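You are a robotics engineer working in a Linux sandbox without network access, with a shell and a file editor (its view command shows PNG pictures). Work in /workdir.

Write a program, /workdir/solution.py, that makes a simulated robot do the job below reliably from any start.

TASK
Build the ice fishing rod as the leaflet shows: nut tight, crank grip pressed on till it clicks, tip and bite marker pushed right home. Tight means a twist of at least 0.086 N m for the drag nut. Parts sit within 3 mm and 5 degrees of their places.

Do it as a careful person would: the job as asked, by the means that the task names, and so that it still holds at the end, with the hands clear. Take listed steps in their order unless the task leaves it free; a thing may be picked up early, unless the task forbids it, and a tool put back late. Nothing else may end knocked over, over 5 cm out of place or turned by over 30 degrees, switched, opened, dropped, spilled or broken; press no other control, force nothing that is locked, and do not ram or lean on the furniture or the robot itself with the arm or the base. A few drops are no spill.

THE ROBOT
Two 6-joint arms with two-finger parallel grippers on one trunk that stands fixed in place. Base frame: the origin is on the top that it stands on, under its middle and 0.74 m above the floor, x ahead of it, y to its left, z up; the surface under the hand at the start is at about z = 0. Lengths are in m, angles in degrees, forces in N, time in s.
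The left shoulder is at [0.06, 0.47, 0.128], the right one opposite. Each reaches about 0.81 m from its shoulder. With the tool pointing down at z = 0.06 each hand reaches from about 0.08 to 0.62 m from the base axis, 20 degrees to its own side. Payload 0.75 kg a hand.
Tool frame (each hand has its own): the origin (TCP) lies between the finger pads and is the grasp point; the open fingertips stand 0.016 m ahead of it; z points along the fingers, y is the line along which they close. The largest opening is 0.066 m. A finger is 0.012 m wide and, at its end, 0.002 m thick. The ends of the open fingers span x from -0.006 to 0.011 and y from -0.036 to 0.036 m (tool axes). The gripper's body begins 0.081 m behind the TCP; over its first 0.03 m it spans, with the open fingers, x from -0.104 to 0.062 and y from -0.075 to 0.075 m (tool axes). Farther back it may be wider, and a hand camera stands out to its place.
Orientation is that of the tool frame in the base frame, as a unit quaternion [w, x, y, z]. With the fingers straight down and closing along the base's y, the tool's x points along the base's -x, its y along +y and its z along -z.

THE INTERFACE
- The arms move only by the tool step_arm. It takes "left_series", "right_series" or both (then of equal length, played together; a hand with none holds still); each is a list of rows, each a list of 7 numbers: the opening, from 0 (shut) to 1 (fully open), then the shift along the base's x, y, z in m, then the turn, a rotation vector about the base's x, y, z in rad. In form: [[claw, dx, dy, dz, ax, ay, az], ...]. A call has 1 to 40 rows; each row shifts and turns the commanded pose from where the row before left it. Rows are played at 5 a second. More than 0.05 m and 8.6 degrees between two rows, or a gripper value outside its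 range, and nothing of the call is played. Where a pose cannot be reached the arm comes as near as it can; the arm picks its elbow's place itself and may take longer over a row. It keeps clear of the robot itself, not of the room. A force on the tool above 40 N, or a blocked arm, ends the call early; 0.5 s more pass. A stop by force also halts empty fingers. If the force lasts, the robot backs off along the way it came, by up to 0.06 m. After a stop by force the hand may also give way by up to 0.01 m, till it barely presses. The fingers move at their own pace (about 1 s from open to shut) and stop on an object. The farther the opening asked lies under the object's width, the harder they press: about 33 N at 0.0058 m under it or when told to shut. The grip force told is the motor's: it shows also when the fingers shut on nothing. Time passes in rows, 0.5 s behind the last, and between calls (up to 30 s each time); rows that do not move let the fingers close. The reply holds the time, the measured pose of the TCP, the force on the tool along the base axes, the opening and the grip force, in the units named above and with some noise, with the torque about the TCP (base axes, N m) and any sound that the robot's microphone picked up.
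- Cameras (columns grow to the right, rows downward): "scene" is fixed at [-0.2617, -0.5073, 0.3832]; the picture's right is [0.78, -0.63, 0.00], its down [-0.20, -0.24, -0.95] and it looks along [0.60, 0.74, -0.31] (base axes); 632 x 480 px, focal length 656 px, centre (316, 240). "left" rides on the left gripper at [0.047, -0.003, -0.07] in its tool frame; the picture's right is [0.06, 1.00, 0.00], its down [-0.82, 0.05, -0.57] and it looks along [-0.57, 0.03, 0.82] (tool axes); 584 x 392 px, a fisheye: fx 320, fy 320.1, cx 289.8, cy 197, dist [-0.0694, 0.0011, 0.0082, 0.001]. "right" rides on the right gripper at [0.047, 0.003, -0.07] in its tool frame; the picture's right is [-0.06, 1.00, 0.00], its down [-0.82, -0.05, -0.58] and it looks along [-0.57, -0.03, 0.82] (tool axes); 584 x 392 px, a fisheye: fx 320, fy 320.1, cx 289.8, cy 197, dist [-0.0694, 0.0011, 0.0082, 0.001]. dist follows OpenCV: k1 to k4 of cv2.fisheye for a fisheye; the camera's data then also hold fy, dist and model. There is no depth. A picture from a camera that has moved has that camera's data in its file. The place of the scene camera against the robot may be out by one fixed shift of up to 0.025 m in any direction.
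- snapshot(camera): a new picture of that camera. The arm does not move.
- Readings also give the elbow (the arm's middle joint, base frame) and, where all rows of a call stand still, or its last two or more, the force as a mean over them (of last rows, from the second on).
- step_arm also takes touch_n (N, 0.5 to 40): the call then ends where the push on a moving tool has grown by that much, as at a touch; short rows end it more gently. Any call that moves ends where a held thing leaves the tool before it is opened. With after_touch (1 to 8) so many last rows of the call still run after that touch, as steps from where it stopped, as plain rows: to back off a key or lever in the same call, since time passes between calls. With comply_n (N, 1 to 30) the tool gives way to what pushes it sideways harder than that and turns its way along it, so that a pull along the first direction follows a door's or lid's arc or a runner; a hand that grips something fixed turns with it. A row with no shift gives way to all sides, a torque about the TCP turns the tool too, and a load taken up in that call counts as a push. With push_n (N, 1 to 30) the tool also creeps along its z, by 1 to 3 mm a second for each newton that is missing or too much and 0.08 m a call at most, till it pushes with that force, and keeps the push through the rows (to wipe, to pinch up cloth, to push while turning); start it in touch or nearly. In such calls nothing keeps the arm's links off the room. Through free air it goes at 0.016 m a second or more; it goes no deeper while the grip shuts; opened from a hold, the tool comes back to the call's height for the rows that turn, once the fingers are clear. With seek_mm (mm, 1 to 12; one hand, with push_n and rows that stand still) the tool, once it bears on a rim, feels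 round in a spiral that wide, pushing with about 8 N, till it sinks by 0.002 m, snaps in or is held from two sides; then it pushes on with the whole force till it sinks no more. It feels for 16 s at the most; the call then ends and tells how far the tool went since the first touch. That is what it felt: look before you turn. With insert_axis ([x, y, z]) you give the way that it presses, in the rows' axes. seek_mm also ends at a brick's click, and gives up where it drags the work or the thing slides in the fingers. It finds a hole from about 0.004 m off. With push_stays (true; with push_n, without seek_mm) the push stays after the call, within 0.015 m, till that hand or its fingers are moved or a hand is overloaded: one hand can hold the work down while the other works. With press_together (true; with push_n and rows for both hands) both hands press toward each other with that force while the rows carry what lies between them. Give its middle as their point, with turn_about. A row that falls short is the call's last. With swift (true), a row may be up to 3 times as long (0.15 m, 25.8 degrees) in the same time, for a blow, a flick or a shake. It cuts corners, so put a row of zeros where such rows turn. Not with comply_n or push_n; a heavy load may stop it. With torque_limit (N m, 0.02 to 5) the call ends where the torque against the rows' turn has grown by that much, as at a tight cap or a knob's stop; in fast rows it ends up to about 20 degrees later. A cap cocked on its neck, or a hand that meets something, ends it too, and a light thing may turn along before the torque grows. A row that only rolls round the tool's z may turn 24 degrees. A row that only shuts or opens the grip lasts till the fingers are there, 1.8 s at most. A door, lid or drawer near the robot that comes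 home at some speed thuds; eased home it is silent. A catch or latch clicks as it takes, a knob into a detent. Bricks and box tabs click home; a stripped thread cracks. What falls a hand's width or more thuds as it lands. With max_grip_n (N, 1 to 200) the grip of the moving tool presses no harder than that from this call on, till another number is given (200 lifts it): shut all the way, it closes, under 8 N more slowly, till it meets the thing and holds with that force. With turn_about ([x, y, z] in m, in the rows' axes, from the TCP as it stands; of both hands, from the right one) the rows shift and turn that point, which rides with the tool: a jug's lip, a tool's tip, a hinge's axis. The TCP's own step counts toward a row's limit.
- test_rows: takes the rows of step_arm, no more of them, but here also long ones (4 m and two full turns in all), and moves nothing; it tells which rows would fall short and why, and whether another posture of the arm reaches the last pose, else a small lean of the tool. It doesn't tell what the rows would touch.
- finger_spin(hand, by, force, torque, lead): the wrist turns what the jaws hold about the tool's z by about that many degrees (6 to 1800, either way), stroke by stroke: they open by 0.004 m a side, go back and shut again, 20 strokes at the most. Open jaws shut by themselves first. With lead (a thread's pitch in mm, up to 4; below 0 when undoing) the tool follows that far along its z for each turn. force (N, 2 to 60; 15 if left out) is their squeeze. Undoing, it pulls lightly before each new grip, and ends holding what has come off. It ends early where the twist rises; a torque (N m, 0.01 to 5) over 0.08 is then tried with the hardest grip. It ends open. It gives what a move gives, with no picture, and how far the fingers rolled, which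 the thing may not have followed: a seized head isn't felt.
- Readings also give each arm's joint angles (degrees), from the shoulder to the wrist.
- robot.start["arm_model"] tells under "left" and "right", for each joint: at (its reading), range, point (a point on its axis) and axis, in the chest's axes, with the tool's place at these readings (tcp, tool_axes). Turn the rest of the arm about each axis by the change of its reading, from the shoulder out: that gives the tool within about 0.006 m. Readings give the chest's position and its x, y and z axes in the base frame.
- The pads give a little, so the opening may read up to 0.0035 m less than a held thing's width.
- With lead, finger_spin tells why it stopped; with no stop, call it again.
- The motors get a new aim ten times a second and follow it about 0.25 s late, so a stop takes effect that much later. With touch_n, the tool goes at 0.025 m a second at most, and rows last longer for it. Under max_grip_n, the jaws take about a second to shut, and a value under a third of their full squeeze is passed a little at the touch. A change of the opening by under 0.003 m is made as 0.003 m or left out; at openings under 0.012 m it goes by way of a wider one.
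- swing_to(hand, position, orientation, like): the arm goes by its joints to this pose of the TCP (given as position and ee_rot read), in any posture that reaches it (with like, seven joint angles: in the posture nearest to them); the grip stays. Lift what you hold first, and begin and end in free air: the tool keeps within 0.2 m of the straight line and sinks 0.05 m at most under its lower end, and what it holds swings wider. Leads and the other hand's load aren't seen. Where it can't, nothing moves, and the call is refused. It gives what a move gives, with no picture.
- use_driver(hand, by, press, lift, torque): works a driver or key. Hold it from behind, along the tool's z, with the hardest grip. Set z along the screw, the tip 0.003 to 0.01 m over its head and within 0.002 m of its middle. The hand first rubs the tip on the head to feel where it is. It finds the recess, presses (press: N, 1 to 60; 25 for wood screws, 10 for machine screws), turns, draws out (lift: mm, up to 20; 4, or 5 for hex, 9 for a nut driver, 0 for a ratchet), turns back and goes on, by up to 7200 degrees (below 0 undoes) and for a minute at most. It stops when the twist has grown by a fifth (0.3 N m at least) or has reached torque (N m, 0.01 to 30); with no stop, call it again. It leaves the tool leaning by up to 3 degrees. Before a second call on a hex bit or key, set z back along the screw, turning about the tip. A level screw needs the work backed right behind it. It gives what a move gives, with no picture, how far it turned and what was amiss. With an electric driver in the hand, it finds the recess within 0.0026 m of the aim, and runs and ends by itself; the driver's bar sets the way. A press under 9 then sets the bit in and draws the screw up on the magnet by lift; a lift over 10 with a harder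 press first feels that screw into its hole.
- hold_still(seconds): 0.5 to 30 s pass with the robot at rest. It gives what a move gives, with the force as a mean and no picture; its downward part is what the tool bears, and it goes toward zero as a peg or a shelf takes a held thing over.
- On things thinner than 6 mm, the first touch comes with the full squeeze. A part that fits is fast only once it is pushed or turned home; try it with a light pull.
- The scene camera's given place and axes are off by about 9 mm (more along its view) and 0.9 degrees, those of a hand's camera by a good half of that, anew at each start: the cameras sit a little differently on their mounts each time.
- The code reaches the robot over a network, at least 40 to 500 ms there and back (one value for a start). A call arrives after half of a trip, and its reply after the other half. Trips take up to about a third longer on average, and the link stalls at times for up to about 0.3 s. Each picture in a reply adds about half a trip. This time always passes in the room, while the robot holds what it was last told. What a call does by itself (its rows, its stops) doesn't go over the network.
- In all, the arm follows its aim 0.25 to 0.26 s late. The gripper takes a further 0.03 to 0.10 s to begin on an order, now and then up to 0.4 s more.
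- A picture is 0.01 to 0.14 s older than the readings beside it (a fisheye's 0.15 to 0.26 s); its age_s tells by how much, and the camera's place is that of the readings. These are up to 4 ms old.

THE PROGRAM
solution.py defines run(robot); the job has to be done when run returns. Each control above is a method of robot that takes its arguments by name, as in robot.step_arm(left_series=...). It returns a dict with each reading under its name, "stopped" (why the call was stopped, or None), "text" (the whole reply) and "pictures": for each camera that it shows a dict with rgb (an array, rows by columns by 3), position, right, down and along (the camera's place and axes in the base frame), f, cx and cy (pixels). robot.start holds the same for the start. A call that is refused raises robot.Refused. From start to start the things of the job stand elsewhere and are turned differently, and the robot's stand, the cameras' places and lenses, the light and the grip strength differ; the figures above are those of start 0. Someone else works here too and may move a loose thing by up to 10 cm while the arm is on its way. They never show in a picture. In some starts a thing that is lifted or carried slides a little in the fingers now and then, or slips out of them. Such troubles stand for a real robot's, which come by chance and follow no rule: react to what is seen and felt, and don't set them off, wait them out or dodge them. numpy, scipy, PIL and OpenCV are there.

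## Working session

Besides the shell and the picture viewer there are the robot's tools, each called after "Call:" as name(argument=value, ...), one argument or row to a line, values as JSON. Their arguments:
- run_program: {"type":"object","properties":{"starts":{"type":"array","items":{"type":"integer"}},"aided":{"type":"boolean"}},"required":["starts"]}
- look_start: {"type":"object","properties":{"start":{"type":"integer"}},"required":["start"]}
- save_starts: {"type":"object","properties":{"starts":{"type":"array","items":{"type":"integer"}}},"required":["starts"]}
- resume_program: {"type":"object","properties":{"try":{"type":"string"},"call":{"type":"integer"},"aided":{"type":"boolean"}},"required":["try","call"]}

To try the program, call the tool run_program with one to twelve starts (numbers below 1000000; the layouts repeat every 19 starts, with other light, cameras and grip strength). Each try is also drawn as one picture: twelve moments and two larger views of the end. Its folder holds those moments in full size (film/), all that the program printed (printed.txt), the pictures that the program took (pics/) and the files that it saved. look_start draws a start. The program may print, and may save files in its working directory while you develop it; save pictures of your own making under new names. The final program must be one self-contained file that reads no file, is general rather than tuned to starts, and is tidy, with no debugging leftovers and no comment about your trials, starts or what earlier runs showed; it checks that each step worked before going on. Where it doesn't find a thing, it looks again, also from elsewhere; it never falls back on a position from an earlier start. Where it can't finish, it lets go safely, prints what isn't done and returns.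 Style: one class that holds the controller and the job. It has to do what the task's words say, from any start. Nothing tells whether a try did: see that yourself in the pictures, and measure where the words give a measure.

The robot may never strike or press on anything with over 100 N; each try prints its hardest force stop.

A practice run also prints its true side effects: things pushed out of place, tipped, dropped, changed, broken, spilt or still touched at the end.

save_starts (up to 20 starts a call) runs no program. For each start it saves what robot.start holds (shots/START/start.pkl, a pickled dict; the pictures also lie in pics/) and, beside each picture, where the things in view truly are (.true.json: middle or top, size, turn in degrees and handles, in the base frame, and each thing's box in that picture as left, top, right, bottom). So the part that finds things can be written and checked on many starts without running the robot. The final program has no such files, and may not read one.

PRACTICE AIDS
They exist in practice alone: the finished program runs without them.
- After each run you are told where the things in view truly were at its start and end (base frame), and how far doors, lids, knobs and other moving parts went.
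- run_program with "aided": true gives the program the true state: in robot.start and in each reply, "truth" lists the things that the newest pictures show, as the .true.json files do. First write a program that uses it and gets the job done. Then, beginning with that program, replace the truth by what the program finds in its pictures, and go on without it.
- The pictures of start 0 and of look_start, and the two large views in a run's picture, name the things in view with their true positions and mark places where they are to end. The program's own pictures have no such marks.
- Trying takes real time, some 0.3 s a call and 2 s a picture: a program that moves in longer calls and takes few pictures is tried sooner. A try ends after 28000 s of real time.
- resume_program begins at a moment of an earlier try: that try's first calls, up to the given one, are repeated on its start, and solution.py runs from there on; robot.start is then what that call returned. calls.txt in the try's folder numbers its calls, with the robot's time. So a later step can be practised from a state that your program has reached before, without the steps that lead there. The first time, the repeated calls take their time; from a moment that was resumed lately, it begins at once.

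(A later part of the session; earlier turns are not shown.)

```bash
cd /workdir; ls; ls src runs; wc -l src/*.py; cat src/geo.py src/eng.py src/pal.py
```

```text
an1.py
an2.py
ba.py
ba_finger.py
crop.py
dev.py
devv.py
err.py
err2.py
kin0.py
lib0.py
mont.py
pics
runs
shots
solution.py
src
start0
stats.py
t_det.py
tab.py
runs:
002_start1
003_start0
004_start0
004_start1
005_start1
006_start2
007_start2
008_start0
008_start1
008_start2
008_start3
008_start4
008_start5
008_start6
008_start7
008_start8
008_start9

src:
arm0.py
eng.py
fing.py
fit.py
geo.py
kin.py
pal.py
parts.py
  116 src/arm0.py
  119 src/eng.py
   18 src/fing.py
  109 src/fit.py
   71 src/geo.py
   31 src/kin.py
   13 src/pal.py
  142 src/parts.py
  619 total
from types import SimpleNamespace as Record

import cv2
import numpy as np
from scipy.ndimage import percentile_filter
from scipy.spatial import ConvexHull
from scipy.spatial.transform import Rotation

MM, DEG = 0.001, np.pi / 180
UP = np.array([0.0, 0.0, 1.0])


# ---------------------------------------------------------------- geometry

def turn(vector):
    return Rotation.from_rotvec(vector).as_matrix()


def turn_vector(matrix):
    return Rotation.from_matrix(matrix).as_rotvec()


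def rot_x(angle):
    c, s = np.cos(angle), np.sin(angle)
    return np.array([[1, 0, 0], [0, c, -s], [0, s, c]])


def rot_y(angle):
    c, s = np.cos(angle), np.sin(angle)
    return np.array([[c, 0, s], [0, 1, 0], [-s, 0, c]])


def rot_z(angle):
    c, s = np.cos(angle), np.sin(angle)
    return np.array([[c, -s, 0], [s, c, 0], [0, 0, 1]])


def pose(rotation=np.eye(3), position=(0, 0, 0)):
    frame = np.eye(4)
    frame[:3, :3], frame[:3, 3] = rotation, position
    return frame


def offset(x=0.0, y=0.0, z=0.0):
    return pose(position=(x, y, z))


def inverse(frame):
    return pose(frame[:3, :3].T, -frame[:3, :3].T @ frame[:3, 3])


def carry(frame, points):
    return np.asarray(points) @ frame[:3, :3].T + frame[:3, 3]


def unit(vectors):
    return vectors / (np.linalg.norm(vectors, axis=-1, keepdims=True) + 1e-12)


def heading(vector):
    return np.arctan2(vector[1], vector[0])


def wrap(angle):
    return (angle + np.pi) % (2 * np.pi) - np.pi


def swing(start, end):
    """The shortest rotation that takes one direction to another."""
    normal = np.cross(start, end)
    return turn(unit(normal) * np.arctan2(np.linalg.norm(normal), np.dot(start, end)))


# ---------------------------------------------------------------- shapes

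def solid(colour, points):
    """A convex piece: its corners, its faces' planes, and its edges with the faces that meet there."""
    points = np.asarray(points, float)
    hull = ConvexHull(points)
    _, first, face = np.unique(hull.equations.round(5) + 0.0, axis=0, return_index=True, return_inverse=True)
    face = face.ravel()
    own, corner = np.divmod(np.arange(3 * len(face)), 3)
    other = hull.neighbors[own, corner]
    keep = (own < other) & (face[own] != face[other])
    edges = np.c_[hull.simplices[own, (corner + 1) % 3], hull.simplices[own, (corner + 2) % 3]]
    middle = (points.min(0) + points.max(0)) / 2
    return Record(colour=colour, points=points, planes=hull.equations[first], edges=edges[keep],
                  faces=np.c_[face[own], face[other]][keep], middle=middle,
                  radius=np.linalg.norm(points - middle, axis=1).max())


def lathe(colour, profile, frame=np.eye(4), sides=36):
    """A round piece about the frame's z, from (height, radius) pairs in mm."""
    angles = np.arange(sides) * 2 * np.pi / sides
    points = [(r * np.cos(a), r * np.sin(a), z) for z, r in profile for a in angles]
    return solid(colour, carry(frame, np.array(points) * MM))


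def block(colour, low, high, bevel=0.0):
    """A box between two corners in mm, with bevelled edges."""
    middle, half = np.add(low, high) / 2, np.subtract(high, low) / 2
    signs = np.array([(x, y, z) for x in (-1, 1) for y in (-1, 1) for z in (-1, 1)])
    return solid(colour, np.vstack([middle + signs * (half - bevel * (1 - e)) for e in np.eye(3)]) * MM)


# ---------------------------------------------------------------- cameras

def bent(view, angle):
    k, square = view.dist, angle * angle
    return angle * (1 + square * (k[0] + square * (k[1] + square * (k[2] + square * k[3]))))


def to_pixels(view, points):
    local = (points - view.pose[:3, 3]) @ view.pose[:3, :3]
    aside = np.hypot(local[..., 0], local[..., 1]) + 1e-12
    angle = np.minimum(np.arctan2(aside, local[..., 2]), 1.6)
    return view.centre + view.focal * (bent(view, angle) / aside)[..., None] * local[..., :2]


def to_rays(view, pixels):
    flat = (np.asarray(pixels, float) - view.centre) / view.focal
    table = np.linspace(0, 1.6, 800)
    angle = np.interp(np.linalg.norm(flat, axis=-1), bent(view, table), table)[..., None]
    return np.concatenate([unit(flat) * np.sin(angle), np.cos(angle)], -1) @ view.pose[:3, :3].T


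def to_level(view, pixels, height):
    """Where the pixels' rays meet the level plane at that height."""
    rays, eye = to_rays(view, pixels), view.pose[:3, 3]
    return eye + rays * ((height - eye[2]) / np.minimum(rays[..., 2], -0.05))[..., None]


def sample(image, pixels):
    pixels = pixels.astype(np.float32)
    return cv2.remap(image, pixels[..., 0], pixels[..., 1], cv2.INTER_LINEAR, borderMode=cv2.BORDER_REPLICATE)


def first_hit(eye, rays, pieces):
    """For each ray, the number of the first of the (solid, frame) pieces that it meets, or -1, and how far."""
    which, depth = np.full(len(rays), -1), np.full(len(rays), np.inf)
    for number, (piece, frame) in enumerate(pieces):
        start, ways = carry(inverse(frame), eye), rays @ frame[:3, :3]
        toward = piece.middle - start
        near = np.flatnonzero(toward @ toward - np.maximum(ways @ toward, 0) ** 2 < piece.radius ** 2)
        slope = ways[near] @ piece.planes[:, :3].T
        meet = -(piece.planes[:, :3] @ start + piece.planes[:, 3]) / np.where(slope == 0, 1e-12, slope)
        enter = np.where(slope < 0, meet, 0).max(1)
        hit = (enter < np.where(slope >= 0, meet, np.inf).min(1)) & (enter < depth[near])
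        which[near[hit]], depth[near[hit]] = number, enter[hit]
    return which, depth


def outline(view, solids, frame, others=(), count=260):
    """Points on the visible colour borders of a part, with their outward normals in the picture."""
    eye = view.pose[:3, 3]
    local_eye = carry(inverse(frame), eye)
    starts, ends, owners = [], [], []
    for number, piece in enumerate(solids):
        if piece.colour:
            front = piece.planes[:, :3] @ local_eye + piece.planes[:, 3] > 0
            edges = piece.edges[front[piece.faces[:, 0]] != front[piece.faces[:, 1]]]
            starts.append(piece.points[edges[:, 0]])
            ends.append(piece.points[edges[:, 1]])
            owners.append(np.full(len(edges), number))
    starts, ends, owners = np.vstack(starts), np.vstack(ends), np.concatenate(owners)
    lengths = np.linalg.norm(unit(starts - local_eye) - unit(ends - local_eye), axis=1) * view.focal[0]
    total = np.cumsum(lengths)
    spacing = max(total[-1] / count, 1.5)
    along = np.arange(spacing / 2, total[-1], spacing)
    edge = np.searchsorted(total, along)
    share = ((total[edge] - along) / lengths[edge])[:, None]
    points, owner = ends[edge] + share * (starts[edge] - ends[edge]), owners[edge]
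    out = unit(np.cross(starts[edge] - local_eye, ends[edge] - local_eye))
    middles = np.array([piece.middle for piece in solids])[owner]
    out *= np.sign(np.sum(out * (points - middles), 1))[:, None]
    pixels = to_pixels(view, carry(frame, points))
    tangent = unit(to_pixels(view, carry(frame, points + 1e-5 * unit(ends[edge] - starts[edge]))) - pixels)
    normals = tangent[:, ::-1] * (1, -1)
    normals *= np.sign(np.sum(normals * (to_pixels(view, carry(frame, points + 1e-5 * out)) - pixels), 1))[:, None]
    pieces = [(piece, frame) for piece in solids] + list(others)
    colours = np.array([piece.colour or '' for piece, _ in pieces] + ['open'])
    inner, _ = first_hit(eye, to_rays(view, pixels - 1.5 * normals), pieces)
    outer, behind = first_hit(eye, to_rays(view, pixels + 1.5 * normals), pieces)
    distance = np.linalg.norm(points - local_eye, axis=1)
    keep = (colours[inner] == colours[owner]) & (inner < len(solids)) & (colours[outer] != colours[owner])
    keep &= (behind > distance - MM) & (colours[outer] != '')
    wanted = colours[owner[keep]]
    keep &= sample(view.free, pixels[None])[0] > 0.99
    return Record(points=points[keep], pixels=pixels[keep], normals=normals[keep], owner=owner[keep],
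                  inside=colours[owner[keep]], outside=colours[outer[keep]], wanted=wanted)
CONTRAST = np.array([[0.33, 1.0, 0.0], [0.34, -1.0, -1.0], [0.33, 0.0, 1.0]])
FAINT = 0.015
PALETTE = {  # usual tone and its spread
    'green': ((-0.85, -0.44, -0.21), (0.55, 0.14, 0.09)),
    'red': ((-0.7, 0.88, -0.02), (0.6, 0.26, 0.11)),
    'black': ((-1.45, 0.02, 0.03), (0.33, 0.12, 0.12)),
    'cork': ((-0.3, 0.19, -0.29), (0.4, 0.05, 0.075)),
    'brass': ((-0.75, 0.25, -0.9), (0.5, 0.09, 0.2)),
    'yellow': ((-0.3, 0.08, -0.87), (0.35, 0.07, 0.2)),
    'orange': ((-0.65, 0.66, -0.78), (0.45, 0.11, 0.2)),
    'white': ((0.3, 0.01, 0.025), (0.3, 0.05, 0.05)),
    'wood': ((-0.6, 0.35, -0.35), (0.35, 0.06, 0.08)),
}
```

```bash
cd /workdir; cat src/fit.py src/fing.py src/kin.py
```

```text
# ---------------------------------------------------------------- seeing

def tones(rgb):
    """Log brightness, and log red and blue against green."""
    logs = np.log(np.maximum(rgb, 0) + 0.06)
    return np.stack([logs.mean(-1), logs[..., 0] - logs[..., 1], logs[..., 2] - logs[..., 1]], -1)


def unlike(colour, tone):
    """How far tones lie from a colour of the palette, in its spreads."""
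    usual, spread = PALETTE[colour]
    return np.linalg.norm((tone - usual) / spread, axis=-1)


def borders_on(colour, own, beyond):
    """How well two tones pass for that colour and for something else next to it, from 0 to 1."""
    near, far = unlike(colour, own), unlike(colour, beyond)
    return np.exp(-0.5 * np.maximum(near - 2, 0) ** 2) * np.clip(0.15 + (far - near) / 0.8, 0.05, 1)


def make_view(picture, frame):
    """A picture with its camera, its colours balanced on the table top."""
    rgb = cv2.GaussianBlur(picture['rgb'].astype(np.float32) / 255, (0, 0), 0.6)
    some = rgb[::3, ::3].reshape(-1, 3)
    light, red, blue = tones(some).T
    plain = (light > np.percentile(light, 95) - 0.55) & (red < 0.22) & (red > -0.1) & (blue > -0.3)
    white = np.median(some[plain] if plain.sum() > 100 else some, axis=0)
    view = Record(rgb=rgb / white, pose=frame, dist=picture['dist'], centre=np.array([picture['cx'], picture['cy']]),
                  focal=np.array([picture['f'], picture['fy']]), maps={})
    rows, columns = np.indices(rgb.shape[:2])
    inside = np.hypot(columns - view.centre[0], rows - view.centre[1]) < 0.95 * view.focal[0]
    view.free = np.pad(inside[3:-3, 3:-3], 3).astype(np.float32)
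    return view


def find_borders(view, marks, reach):
    """Look along each mark's normal for its colour border: how far out it lies, and how clear it is."""
    steps = np.arange(-reach - 3, reach + 3.01, 0.5)
    line = marks.pixels[:, None] + steps[:, None] * marks.normals[:, None]
    aside = (marks.normals[:, ::-1] * (1, -1))[:, None]
    colours = sum(sample(view.rgb, line + k * aside) for k in (-1, 0, 1)) / 3
    tone = tones(colours)
    inner, outer = (tone[:, :-12] + tone[:, 2:-10]) / 2, (tone[:, 10:-2] + tone[:, 12:]) / 2
    fits = np.ones(inner.shape[:2])
    known = np.isin(marks.inside, list(PALETTE))
    for colour in PALETTE:
        for rows, own, beyond in ((marks.inside == colour, inner, outer), ((marks.outside == colour) & ~known, outer, inner)):
            if rows.any():
                fits[rows] = borders_on(colour, own[rows], beyond[rows])
    slope = np.linalg.norm((colours[:, 7:-5] - colours[:, 5:-7]) @ CONTRAST, axis=-1)
    slope /= np.sqrt(colours[:, 6:-6].mean(-1) + 0.15)
    peak = np.zeros(slope.shape, bool)
    peak[:, 1:-1] = (slope[:, 1:-1] >= slope[:, :-2]) & (slope[:, 1:-1] > slope[:, 2:])
    clear = peak * fits * slope ** 2 / (slope ** 2 + FAINT ** 2)
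    best = np.argmax(clear * np.sqrt(slope) / (1 + 0.5 * (steps[6:-6] / reach) ** 2), 1).clip(1, slope.shape[1] - 2)
    rows = np.arange(len(best))
    before, at, after = (slope[rows, best + k] for k in (-1, 0, 1))
    between = np.clip((before - after) / (2 * (before - 2 * at + after) - 1e-9), -1, 1)
    return steps[6:-6][best] + 0.5 * between, clear[rows, best]


def pixel_slopes(view, marks, frame, centre):
    """How far each mark moves along its normal with a shift of the part and a turn about the centre."""
    points = carry(frame, marks.points)
    moved = np.stack([to_pixels(view, points + 1e-6 * e) for e in np.eye(3)], 1) - to_pixels(view, points)[:, None]
    slopes = np.sum(moved * marks.normals[:, None], -1) / 1e-6
    return np.c_[slopes, np.cross(points - centre, slopes)]


def change(frame, step, centre):
    """The frame turned about the centre and shifted."""
    rotation = turn(step[3:])
    return pose(rotation, centre + step[:3] - rotation @ centre) @ frame


def difference(frame, other, middle):
    """The shift of the part's middle and the turn that lead from the other frame to this one."""
    return np.r_[carry(frame, middle) - carry(other, middle), turn_vector(frame[:3, :3] @ other[:3, :3].T)]


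def fit(view, part, frame, prior, firmness, others=(), reaches=(8, 5, 3, 2, 2)):
    """Move a part's frame till its outline lies on the picture's borders, held by a prior of that information."""
    for reach in reaches:
        marks = outline(view, part.solids, frame, others)
        if len(marks.points) < 12:
            return Record(frame=frame, score=0.0, seen=0.0, information=np.zeros((6, 6)))
        gaps, clear = find_borders(view, marks, reach)
        centre = carry(frame, part.middle)
        slopes = pixel_slopes(view, marks, frame, centre)
        drift, step = difference(frame, prior, part.middle), np.zeros(6)
        for width in np.geomspace(reach, max(0.25 * reach, 0.7), 5):
            weights = clear / (1 + ((gaps - slopes @ step) / width) ** 2) ** 2 / (0.6 + 0.35 * reach) ** 2
            information = slopes.T @ (weights[:, None] * slopes)
            step = np.linalg.solve(information + firmness, slopes.T @ (weights * gaps) - firmness @ drift)
        frame = change(frame, step, centre)
    support = clear * np.exp(-0.5 * (gaps - slopes @ step) ** 2)
    return Record(frame=frame, score=support.mean(), seen=len(gaps) / len(marks.wanted), information=information,
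                  marks=marks, gaps=gaps - slopes @ step, support=support)


def firm(shift, tilt, spin, axis=UP, rise=None):
    """The information of a prior from its spreads: across and along an axis, against and about it."""
    along = np.outer(axis, axis)
    information = np.zeros((6, 6))
    information[:3, :3] = (np.eye(3) - along) / shift ** 2 + along / (rise or shift) ** 2
    information[3:, 3:] = (np.eye(3) - along) / tilt ** 2 + along / spin ** 2
    return information


def finger_solids(width, colour=None):
    """Both fingers at that opening in the tool frame: the tapered ends, then the knuckles."""
    end = [(x, y, 16) for x in (-1.2, 8.7) for y in (0, 1.6)] + [(x, y, -14) for x in (-12.1, 14.4) for y in (3, 15.6)]
    knuckle = [(x, y, -14) for x in (-12, 15) for y in (3, 16)] + [(x, y, -34) for x in (-19, 24) for y in (5, 44)]
    knuckle += [(x, y, -62) for x in (-26, 30) for y in (7, 52)]
    return [solid(shade, (np.array(points) + (0, width / 2 / MM, 0)) * (1, side, 1) * MM)
            for points, shade in ((end, colour), (knuckle, None)) for side in (-1, 1)]


def finger_mask(view, solids, frame, margin=3):
    """Which pixels the fingers leave free."""
    rows, columns = view.free.shape
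    grid = np.stack(np.meshgrid(np.arange(0.5, columns, 2), np.arange(0.5, rows, 2)), -1)
    which, _ = first_hit(view.pose[:3, 3], to_rays(view, grid.reshape(-1, 2)), [(piece, frame) for piece in solids])
    free = cv2.resize((which < 0).reshape(grid.shape[:2]).astype(np.float32), (columns, rows))
    return cv2.erode((free > 0.5).astype(np.float32), np.ones((2 * margin + 1,) * 2, np.uint8))


# ---------------------------------------------------------------- the arms' kinematics

UPPER_ARM, FOREARM, WRIST_TO_TCP = 0.3059, 0.3, 0.1997
JOINT_LOW = np.array([-170, -88, 14, -170, 14, -170]) * DEG
JOINT_HIGH = np.array([170, 78, 160, 170, 122, 170]) * DEG


def forward(shoulder, joints):
    upper = rot_z(joints[0]) @ rot_y(joints[1])
    fore = upper @ rot_y(joints[2])
    tool = fore @ rot_z(joints[3]) @ rot_y(joints[4]) @ rot_z(joints[5])
    return pose(tool, shoulder + UPPER_ARM * upper[:, 2] + FOREARM * fore[:, 2] + WRIST_TO_TCP * tool[:, 2])


def backward(shoulder, tool):
    """The joint angles for a tool pose, with the elbow up."""
    wrist = tool[:3, 3] - WRIST_TO_TCP * tool[:3, 2] - shoulder
    bend = np.arccos(np.clip((wrist @ wrist - UPPER_ARM ** 2 - FOREARM ** 2) / (2 * UPPER_ARM * FOREARM), -1, 1))
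    lift = np.arctan2(np.hypot(*wrist[:2]), wrist[2]) - np.arctan2(FOREARM * np.sin(bend), UPPER_ARM + FOREARM * np.cos(bend))
    rest = (rot_z(heading(wrist)) @ rot_y(lift + bend)).T @ tool[:3, :3]
    return np.array([heading(wrist), lift, bend, np.arctan2(rest[1, 2], rest[0, 2]),
                     np.arccos(np.clip(rest[2, 2], -1, 1)), np.arctan2(rest[2, 1], -rest[2, 0])])


def jacobian(shoulder, joints, point):
    """How a point that rides with the tool shifts, and how the tool turns, with each joint."""
    tool = forward(shoulder, joints)
    local = carry(inverse(tool), point)
    return np.array([difference(forward(shoulder, joints + 1e-5 * e), tool, local) for e in np.eye(6)]).T / 1e-5
```

```bash
cd /workdir; cat src/parts.py src/arm0.py
```

```text
# ---------------------------------------------------------------- the parts

LYING = pose(rot_y(90 * DEG))
ROD_AXIS = offset(z=13.6 * MM) @ LYING
SPINDLE_TOP, SOCKET_MOUTH = 40.5 * MM, 84.3 * MM
PIN_RADIUS, PIN_TOP, SPOOL_TOP = 22.6 * MM, 24 * MM, 13 * MM
CRANK_LENGTH, PLUG_LENGTH, TIP_LENGTH = 25 * MM, 27 * MM, 200 * MM
SLABS = unit(np.array([(x, y, z) for x in (-1, 0, 1) for y in (-1, 0, 1) for z in (-1, 0, 1)
                       if 0 < abs(x) + abs(y) + abs(z) < 3], float))


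def make_part(title, solids, middle, colour, area, levels, lying=False, width=0.0):
    """A part: its shape, and for finding it its main colour, that colour's area and its middle's heights at rest."""
    return Record(title=title, solids=solids, middle=np.array(middle) * MM, colour=colour, area=area * MM * MM,
                  levels=np.array(levels) * MM, lying=lying, width=width * MM, frame=None, moves=0, mounted=False)


def make_parts():
    """All parts, each with z along its own axis and the origin at the end that goes on first."""
    def face(colour, height, radius):
        return lathe(colour, [(height - 0.05, radius), (height + 0.05, radius)], sides=24)

    handle = [lathe('green', [(0, 35), (6, 35), (7.1, 33.9)], sides=48),
              block('green', (31.1, -10.6, -0.5), (52.3, 10.6, 24.7), 2.2),
              block('green', (-50.2, -11.9, -0.5), (-32.2, 11.9, 25.5), 2.2),
              lathe('green', [(50, 9.55), (83.7, 9.55), (84.3, 9)], ROD_AXIS),
              lathe('cork', [(-150.3, 11.4), (-144.7, 13.6), (-100, 14.1), (-49.7, 12.3)], ROD_AXIS),
              lathe(None, [(7, 4), (24, 4), (39, 3.2), (40.5, 2)], sides=12)]
    spool = [lathe('red', [(11.8, 29.3), (13, 29.3)], sides=48), lathe('red', [(0, 29.3), (1.3, 29.3)], sides=48),
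             lathe('line', [(1.3, 27.3), (11.8, 27.3)]), face('hole', 13, 4.27)]
    nut = [lathe('black', [(4, 12.55), (12.7, 12.55), (14, 11.2)]), lathe(None, [(0, 7), (4, 7)], sides=12),
           face('brass', 14, 5.45)]
    tip = [lathe('black', [(0, 2.5), (1.5, 4), (27.5, 4)]), lathe('black', [(27, 6.9), (52, 6.9), (56.7, 3.5)]),
           lathe('yellow', [(56.2, 2.33), (197.3, 1.9), (200, 0.8)], sides=16)]
    marker = [lathe('orange', [(0, 5.6), (24.2, 5.6), (27.2, 3.1)]), lathe(None, [(27.2, 1.3), (51.2, 1.3)], sides=8),
              lathe('red', [(51.2, 1.9), (52.7, 3.4), (56.3, 3.4), (57.8, 1.9)], sides=16)]
    crank = [lathe('white', [(0, 5.2), (0.9, 6.05), (22.1, 6.5), (25, 4.6)])]
    return {
        'handle': make_part('handle', handle, (8, 0, 12), 'green', 5200, [12], width=23.8),
        'cork': make_part('cork washer', [lathe('cork', [(0, 15.95), (3, 15.95)]), face('hole', 3, 4.7)],
                          (0, 0, 1.5), 'cork', 760, [19.5, 9.5, 1.5], width=32),
        'spool': make_part('spool', spool, (0, 0, 11), 'red', 2700, [11], width=58),
        'brass': make_part('brass washer', [lathe('brass', [(0, 10.8), (2, 10.8)]), face('hole', 2, 4.85)],
                           (0, 0, 1), 'brass', 320, [19, 9, 1], width=22),
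        'nut': make_part('drag nut', nut, (0, 0, 10), 'black', 520, [10, 18], width=25),
        'crank': make_part('crank grip', crank, (0, 0, 12.5), 'white', 300, [6.5, 14.5], True, 13),
        'tip': make_part('tip', tip, (0, 0, 42), 'yellow', 620, [20, 6], True, 14),
        'marker': make_part('bite marker', marker, (0, 0, 13), 'orange', 290, [20, 5.5], True, 11)}


def resting(part, spot, yaw):
    """The frame of a part that rests level with its middle at that spot."""
    rotation = rot_z(yaw) @ (LYING[:3, :3] if part.lying else np.eye(3))
    return pose(rotation, spot - rotation @ part.middle)


def yaw_of(part, frame):
    return heading(frame[:3, 2 if part.lying else 0])


def colour_map(view, colour):
    """How much each pixel looks like that colour, from 0 to 1; white counts where it outshines its surroundings."""
    if colour not in view.maps:
        tone = tones(view.rgb)
        view.maps[colour] = np.exp(-0.25 * unlike(colour, tone) ** 2)
        if colour == 'white':
            light = cv2.GaussianBlur(tone[..., 0] + 2 * tone[..., 2], (0, 0), 1)
            stride = int(np.clip(2 / view.pose[2, 3], 4, 22))
            around = cv2.resize(percentile_filter(light[::stride, ::stride], 70, 13), light.shape[::-1])
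            view.maps[colour] = np.clip((light - around) / 0.2, 0, 1) * (unlike(colour, tone * (0, 1, 1) + (0.3, 0, 0)) < 2)
    return view.maps[colour].astype(np.float32)


def slide(view, part, frame, span, others=()):
    """Move a frame across the line of sight to where its outline encloses its colours best."""
    marks = outline(view, part.solids, frame, others, 120)
    if len(marks.points) < 10:
        return frame
    steps = np.linspace(-span, span, 31)
    shifts = np.stack(np.meshgrid(steps, steps), -1).reshape(-1, 1, 2)
    total = -0.1 * len(marks.points) * np.linalg.norm(shifts[:, 0], axis=1) / span
    for colour in set(marks.inside) & set(PALETTE):
        shade, own = colour_map(view, colour) * view.free, marks.inside == colour
        for side in (-1, 1):
            total -= side * sample(shade, shifts + marks.pixels[own] + 2 * side * marks.normals[own]).sum(1)
    middle = carry(frame, marks.points).mean(0)
    ray = to_rays(view, to_pixels(view, middle) + shifts[np.argmax(total), 0])
    return offset(*(view.pose[:3, 3] + ray * np.linalg.norm(middle - view.pose[:3, 3]) - middle)) @ frame


def blob_guesses(view, part):
    """Frames in which the part might rest, from patches of its colour that have about its size."""
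    mask = ((colour_map(view, part.colour) > 0.45) * view.free).astype(np.uint8)
    count, labels, stats, _ = cv2.connectedComponentsWithStats(cv2.morphologyEx(mask, cv2.MORPH_CLOSE, np.ones((3, 3))))
    eye, found = view.pose[:3, 3], []
    for label in np.flatnonzero(stats[1:, cv2.CC_STAT_AREA] > 25) + 1:
        spots = to_level(view, np.argwhere(labels == label)[:, ::-1], part.levels[0])
        centre = spots.mean(0)
        distance = np.linalg.norm(centre - eye)
        size = len(spots) * (distance / view.focal[0]) ** 2 * np.sqrt(distance / abs(eye[2] - centre[2])) / part.area
        if not (0.25 < size < 2.5 and distance < 0.6):
            continue
        way = np.append(np.linalg.eigh(np.cov(spots[:, :2].T))[1][:, 1], 0)
        if part.colour == 'yellow':
            guesses = [resting(part, centre + side * way * shift, heading(side * way)) for side in (1, -1)
                       for along in [(spots - centre) @ way * side] for shift in (along.min() - 0.015, along.max() - 0.158)]
        else:
            sides = (1, -1) if part.lying or part.colour == 'green' else (1,)
            guesses = [resting(part, centre, heading(side * way)) for side in sides]
        found.append((abs(np.log(size)), guesses))
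    return [guess for _, guesses in sorted(found, key=lambda entry: entry[0])[:6] for guess in guesses]


def fit_resting(view, part, guess, span, others=()):
    """Fit a part that lies about level, starting near the guess."""
    frame = slide(view, part, guess, span, others)
    prior = resting(part, carry(frame, part.middle), yaw_of(part, frame))
    firmness = firm(0.015, 2 * DEG, 15 * DEG, rise=0.006)
    found = fit(view, part, prior, prior, firmness, others, reaches=(10, 7, 5, 3, 2, 2))
    height = carry(found.frame, part.middle)[2]
    distance = np.linalg.norm(found.frame[:3, 3] - view.pose[:3, 3])
    if np.abs(height - part.levels).min() > 0.012 + 0.05 * distance:
        found.score = 0.0
    found.merit = merit(view, part, found) if found.score else 0.0
    return found


def merit(view, part, found):
    """How surely a fit is that part, with nothing else to go by: all its colours seen, bordered and filled."""
    marks, shares = found.marks, []
    for colour in {piece.colour for piece in part.solids} & set(PALETTE):
        own = marks.inside == colour
        if own.sum() < 3:
            return 0.0
        shares.append(found.support[own].mean() * min(1.0, 0.35 + own.sum() / np.sum(marks.wanted == colour)))
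    own = marks.inside == part.colour
    depth = 3 * MM / np.linalg.norm(carry(found.frame, part.middle) - view.pose[:3, 3]) * view.focal[0]
    inward = marks.normals[own] * (depth if part.colour == 'white' else 2)
    fill = sample(colour_map(view, part.colour), (marks.pixels[own] - inward)[None]).mean()
    return np.sqrt(min(shares) * np.mean(shares)) * min(1.0, 2 * fill)
import pickle
from types import SimpleNamespace as Record
import numpy as np
from scipy.spatial.transform import Rotation
np.set_printoptions(suppress=True,linewidth=200)
DEG = np.pi / 180
DOWN = np.diag([-1.0, 1.0, -1.0])
UPPER_ARM, FOREARM, WRIST_TO_TCP = 0.3059, 0.3, 0.1997
JOINT_LOW = np.array([-170, -88, 14, -170, 14, -170]) * DEG
JOINT_HIGH = np.array([170, 78, 160, 170, 122, 170]) * DEG
FULL_OPENING = 0.066
def turn(vector): return Rotation.from_rotvec(vector).as_matrix()
def turn_vector(matrix): return Rotation.from_matrix(matrix).as_rotvec()
def rot_x(a):
    c, s = np.cos(a), np.sin(a); return np.array([[1, 0, 0], [0, c, -s], [0, s, c]])
def rot_y(a):
    c, s = np.cos(a), np.sin(a); return np.array([[c, 0, s], [0, 1, 0], [-s, 0, c]])
def rot_z(a):
    c, s = np.cos(a), np.sin(a); return np.array([[c, -s, 0], [s, c, 0], [0, 0, 1]])
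def pose(R=np.eye(3), p=(0, 0, 0)):
    T = np.eye(4); T[:3, :3], T[:3, 3] = R, p; return T
def forward(shoulder, q):
    upper = rot_z(q[0]) @ rot_y(q[1]); fore = upper @ rot_y(q[2])
    R = fore @ rot_z(q[3]) @ rot_y(q[4]) @ rot_z(q[5])
    return pose(R, shoulder + UPPER_ARM * upper[:, 2] + FOREARM * fore[:, 2] + WRIST_TO_TCP * R[:, 2])
def inverse(shoulder, T):
    w = T[:3, 3] - WRIST_TO_TCP * T[:3, 2] - shoulder
    bend = np.arccos(np.clip((w @ w - UPPER_ARM ** 2 - FOREARM ** 2) / (2 * UPPER_ARM * FOREARM), -1, 1))
    lift = np.arctan2(np.hypot(w[0], w[1]), w[2]) - np.arctan2(FOREARM * np.sin(bend), UPPER_ARM + FOREARM * np.cos(bend))
    swing = np.arctan2(w[1], w[0])
    M = (rot_z(swing) @ rot_y(lift + bend)).T @ T[:3, :3]
    return np.array([swing, lift, bend, np.arctan2(M[1, 2], M[0, 2]), np.arccos(np.clip(M[2, 2], -1, 1)), np.arctan2(M[2, 1], -M[2, 0])])
def reachable(q): return bool(np.all(q > JOINT_LOW) and np.all(q < JOINT_HIGH))
class A:
    def __init__(self, robot):
        self.robot = robot; self.arms = {}; self.n=0; self.calls=0
        for name in ('left', 'right'):
            arm = Record(name=name, shoulder=np.array(robot.start['chest position']) + robot.start['arm_model'][name]['point'][1], grip=1.0)
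            self.arms[name] = arm
        self.read(robot.start)
        for arm in self.arms.values():
            arm.aim = pose(DOWN, arm.read[:3, 3])
            arm.lead = inverse(arm.shoulder, arm.aim) - arm.q
            arm.play = np.zeros((6, 2)); arm.play[:,0]=arm.lead
            arm.play_cov = np.tile(np.diag([0.3 * DEG, 0.1 * DEG]) ** 2, (6, 1, 1))
    def read(self, reply):
        self.reply = reply
        for arm in self.arms.values():
            w, x, y, z = reply[arm.name + '_ee_rot']
            arm.read = pose(Rotation.from_quat([x, y, z, w]).as_matrix(), reply[arm.name + '_position'])
            arm.q = inverse(arm.shoulder, arm.read)
            arm.width = reply[arm.name + '_width']; arm.force = np.array(reply[arm.name + '_force'])
    def friction(self, q):
        reach = UPPER_ARM * np.sin(q[1]) + FOREARM * np.sin(q[1] + q[2])
        return np.array([0.17, 0.28 + 1.85 * reach, 0.5, 0.1, 0.24, 0.2]) * DEG
    def play_rows(self, arm, aims, **options):
        rows, at = [], arm.aim
        for aim in aims:
            shift, rot = aim[:3, 3] - at[:3, 3], turn_vector(aim[:3, :3] @ at[:3, :3].T)
            n = int(max(np.linalg.norm(shift) / 0.048, np.linalg.norm(rot) / (8.4 * DEG))) + 1
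            rows += [[arm.grip, *(shift / n).tolist(), *(rot / n).tolist()]] * n
            at = aim
        for k in range(0, len(rows), 40):
            self.read(self.robot.step_arm(**{arm.name + '_series': rows[k:k + 40]}, **options)); self.calls+=1
            extra=[l for l in self.reply['text'].split('\n') if not l.startswith(('t:','left_','right_','chest','left joints','right joints'))]
            if extra or self.reply['stopped']: print('!!',self.reply['stopped'],extra)
        arm.aim = at
        arm.lead = inverse(arm.shoulder, at) - arm.q
    def follow(self, arm, path, **options):
        aims, last, lead, way = [], arm.q, arm.lead.copy(), np.zeros(6)
        for q in path:
            moving = np.abs(q - last) > 0.025 * DEG
            way = np.where(moving, np.sign(q - last), way)
            lead = np.where(way != 0, arm.play[:, 0] + way * (self.friction(q) + arm.play[:, 1]), lead)
            aims.append(forward(arm.shoulder, q + lead)); last = np.where(moving, q, last)
        start = arm.q
        self.play_rows(arm, aims, **options)
        travel = np.abs(arm.q - start)
        arm.play_cov[:, 0, 0] += (0.012 * travel[:3].max() + 0.03 * DEG) ** 2
        arm.play_cov[:, 1, 1] += (0.002 * travel[:3].max()) ** 2
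        for j in np.flatnonzero(way):
            h = np.array([1, way[j]]); P = arm.play_cov[j]
            gain = P @ h / (h @ P @ h + (0.07 * DEG + 0.005 * travel[j]) ** 2)
            arm.play[j] += gain * (arm.lead[j] - way[j] * self.friction(arm.q)[j] - h @ arm.play[j])
            arm.play_cov[j] = P - np.outer(gain, h @ P)
    def line(self, arm, start, goal, step=0.03):
        q0, q1 = inverse(arm.shoulder, start), inverse(arm.shoulder, goal)
        n = int(max(np.linalg.norm(goal[:3, 3] - start[:3, 3]) / step, np.abs(q1 - q0).max() / (8 * DEG))) + 1
        path = []
        for s in np.arange(1, n + 1) / n:
            T = forward(arm.shoulder, q0 + s * (q1 - q0))
            T[:3, 3] = start[:3, 3] + s * (goal[:3, 3] - start[:3, 3])
            q = inverse(arm.shoulder, T)
            path.append(q if reachable(q) else q0 + s * (q1 - q0))
        return path
    def error(self, arm, goal):
        return goal[:3, 3] - arm.read[:3, 3], turn_vector(goal[:3, :3] @ arm.read[:3, :3].T)
    def move(self, arm, goal, tol=None, step=0.03, verbose=False):
        self.follow(arm, self.line(arm, arm.read, goal, step))
        for k in range(8):
            shift, rot = self.error(arm, goal)
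            if verbose: print('   ',k,(shift*1000).round(1),(rot/DEG).round(2))
            if tol is None or (np.hypot(*shift[:2]) < tol and abs(shift[2]) < 3 * tol and np.linalg.norm(rot) < 0.6 * DEG): return k
            if np.linalg.norm(rot) < 0.5 * DEG:
                J = np.array([forward(arm.shoulder, arm.q + 1e-4 * e)[:3, 3] - forward(arm.shoulder, arm.q)[:3, 3] for e in np.eye(6)[:3]]).T / 1e-4
                self.follow(arm, [arm.q + np.r_[np.linalg.solve(J, shift), 0, 0, 0]])
            else:
                self.follow(arm, [inverse(arm.shoulder, goal)])
        return 8
    def jaws(self, arm, width, **o):
        arm.grip = float(np.clip(width / FULL_OPENING, 0, 1)); self.play_rows(arm, [arm.aim], **o)
    def snap(self, arm, tag=''):
        self.read(self.robot.hold_still(seconds=0.5))
        r=self.robot.snapshot(camera=arm.name); r['last']=self.reply; r['tag']=tag
        pickle.dump(r,open(f'snap{self.n:03d}_{arm.name}{tag}.pkl','wb')); self.n+=1
        return r
```

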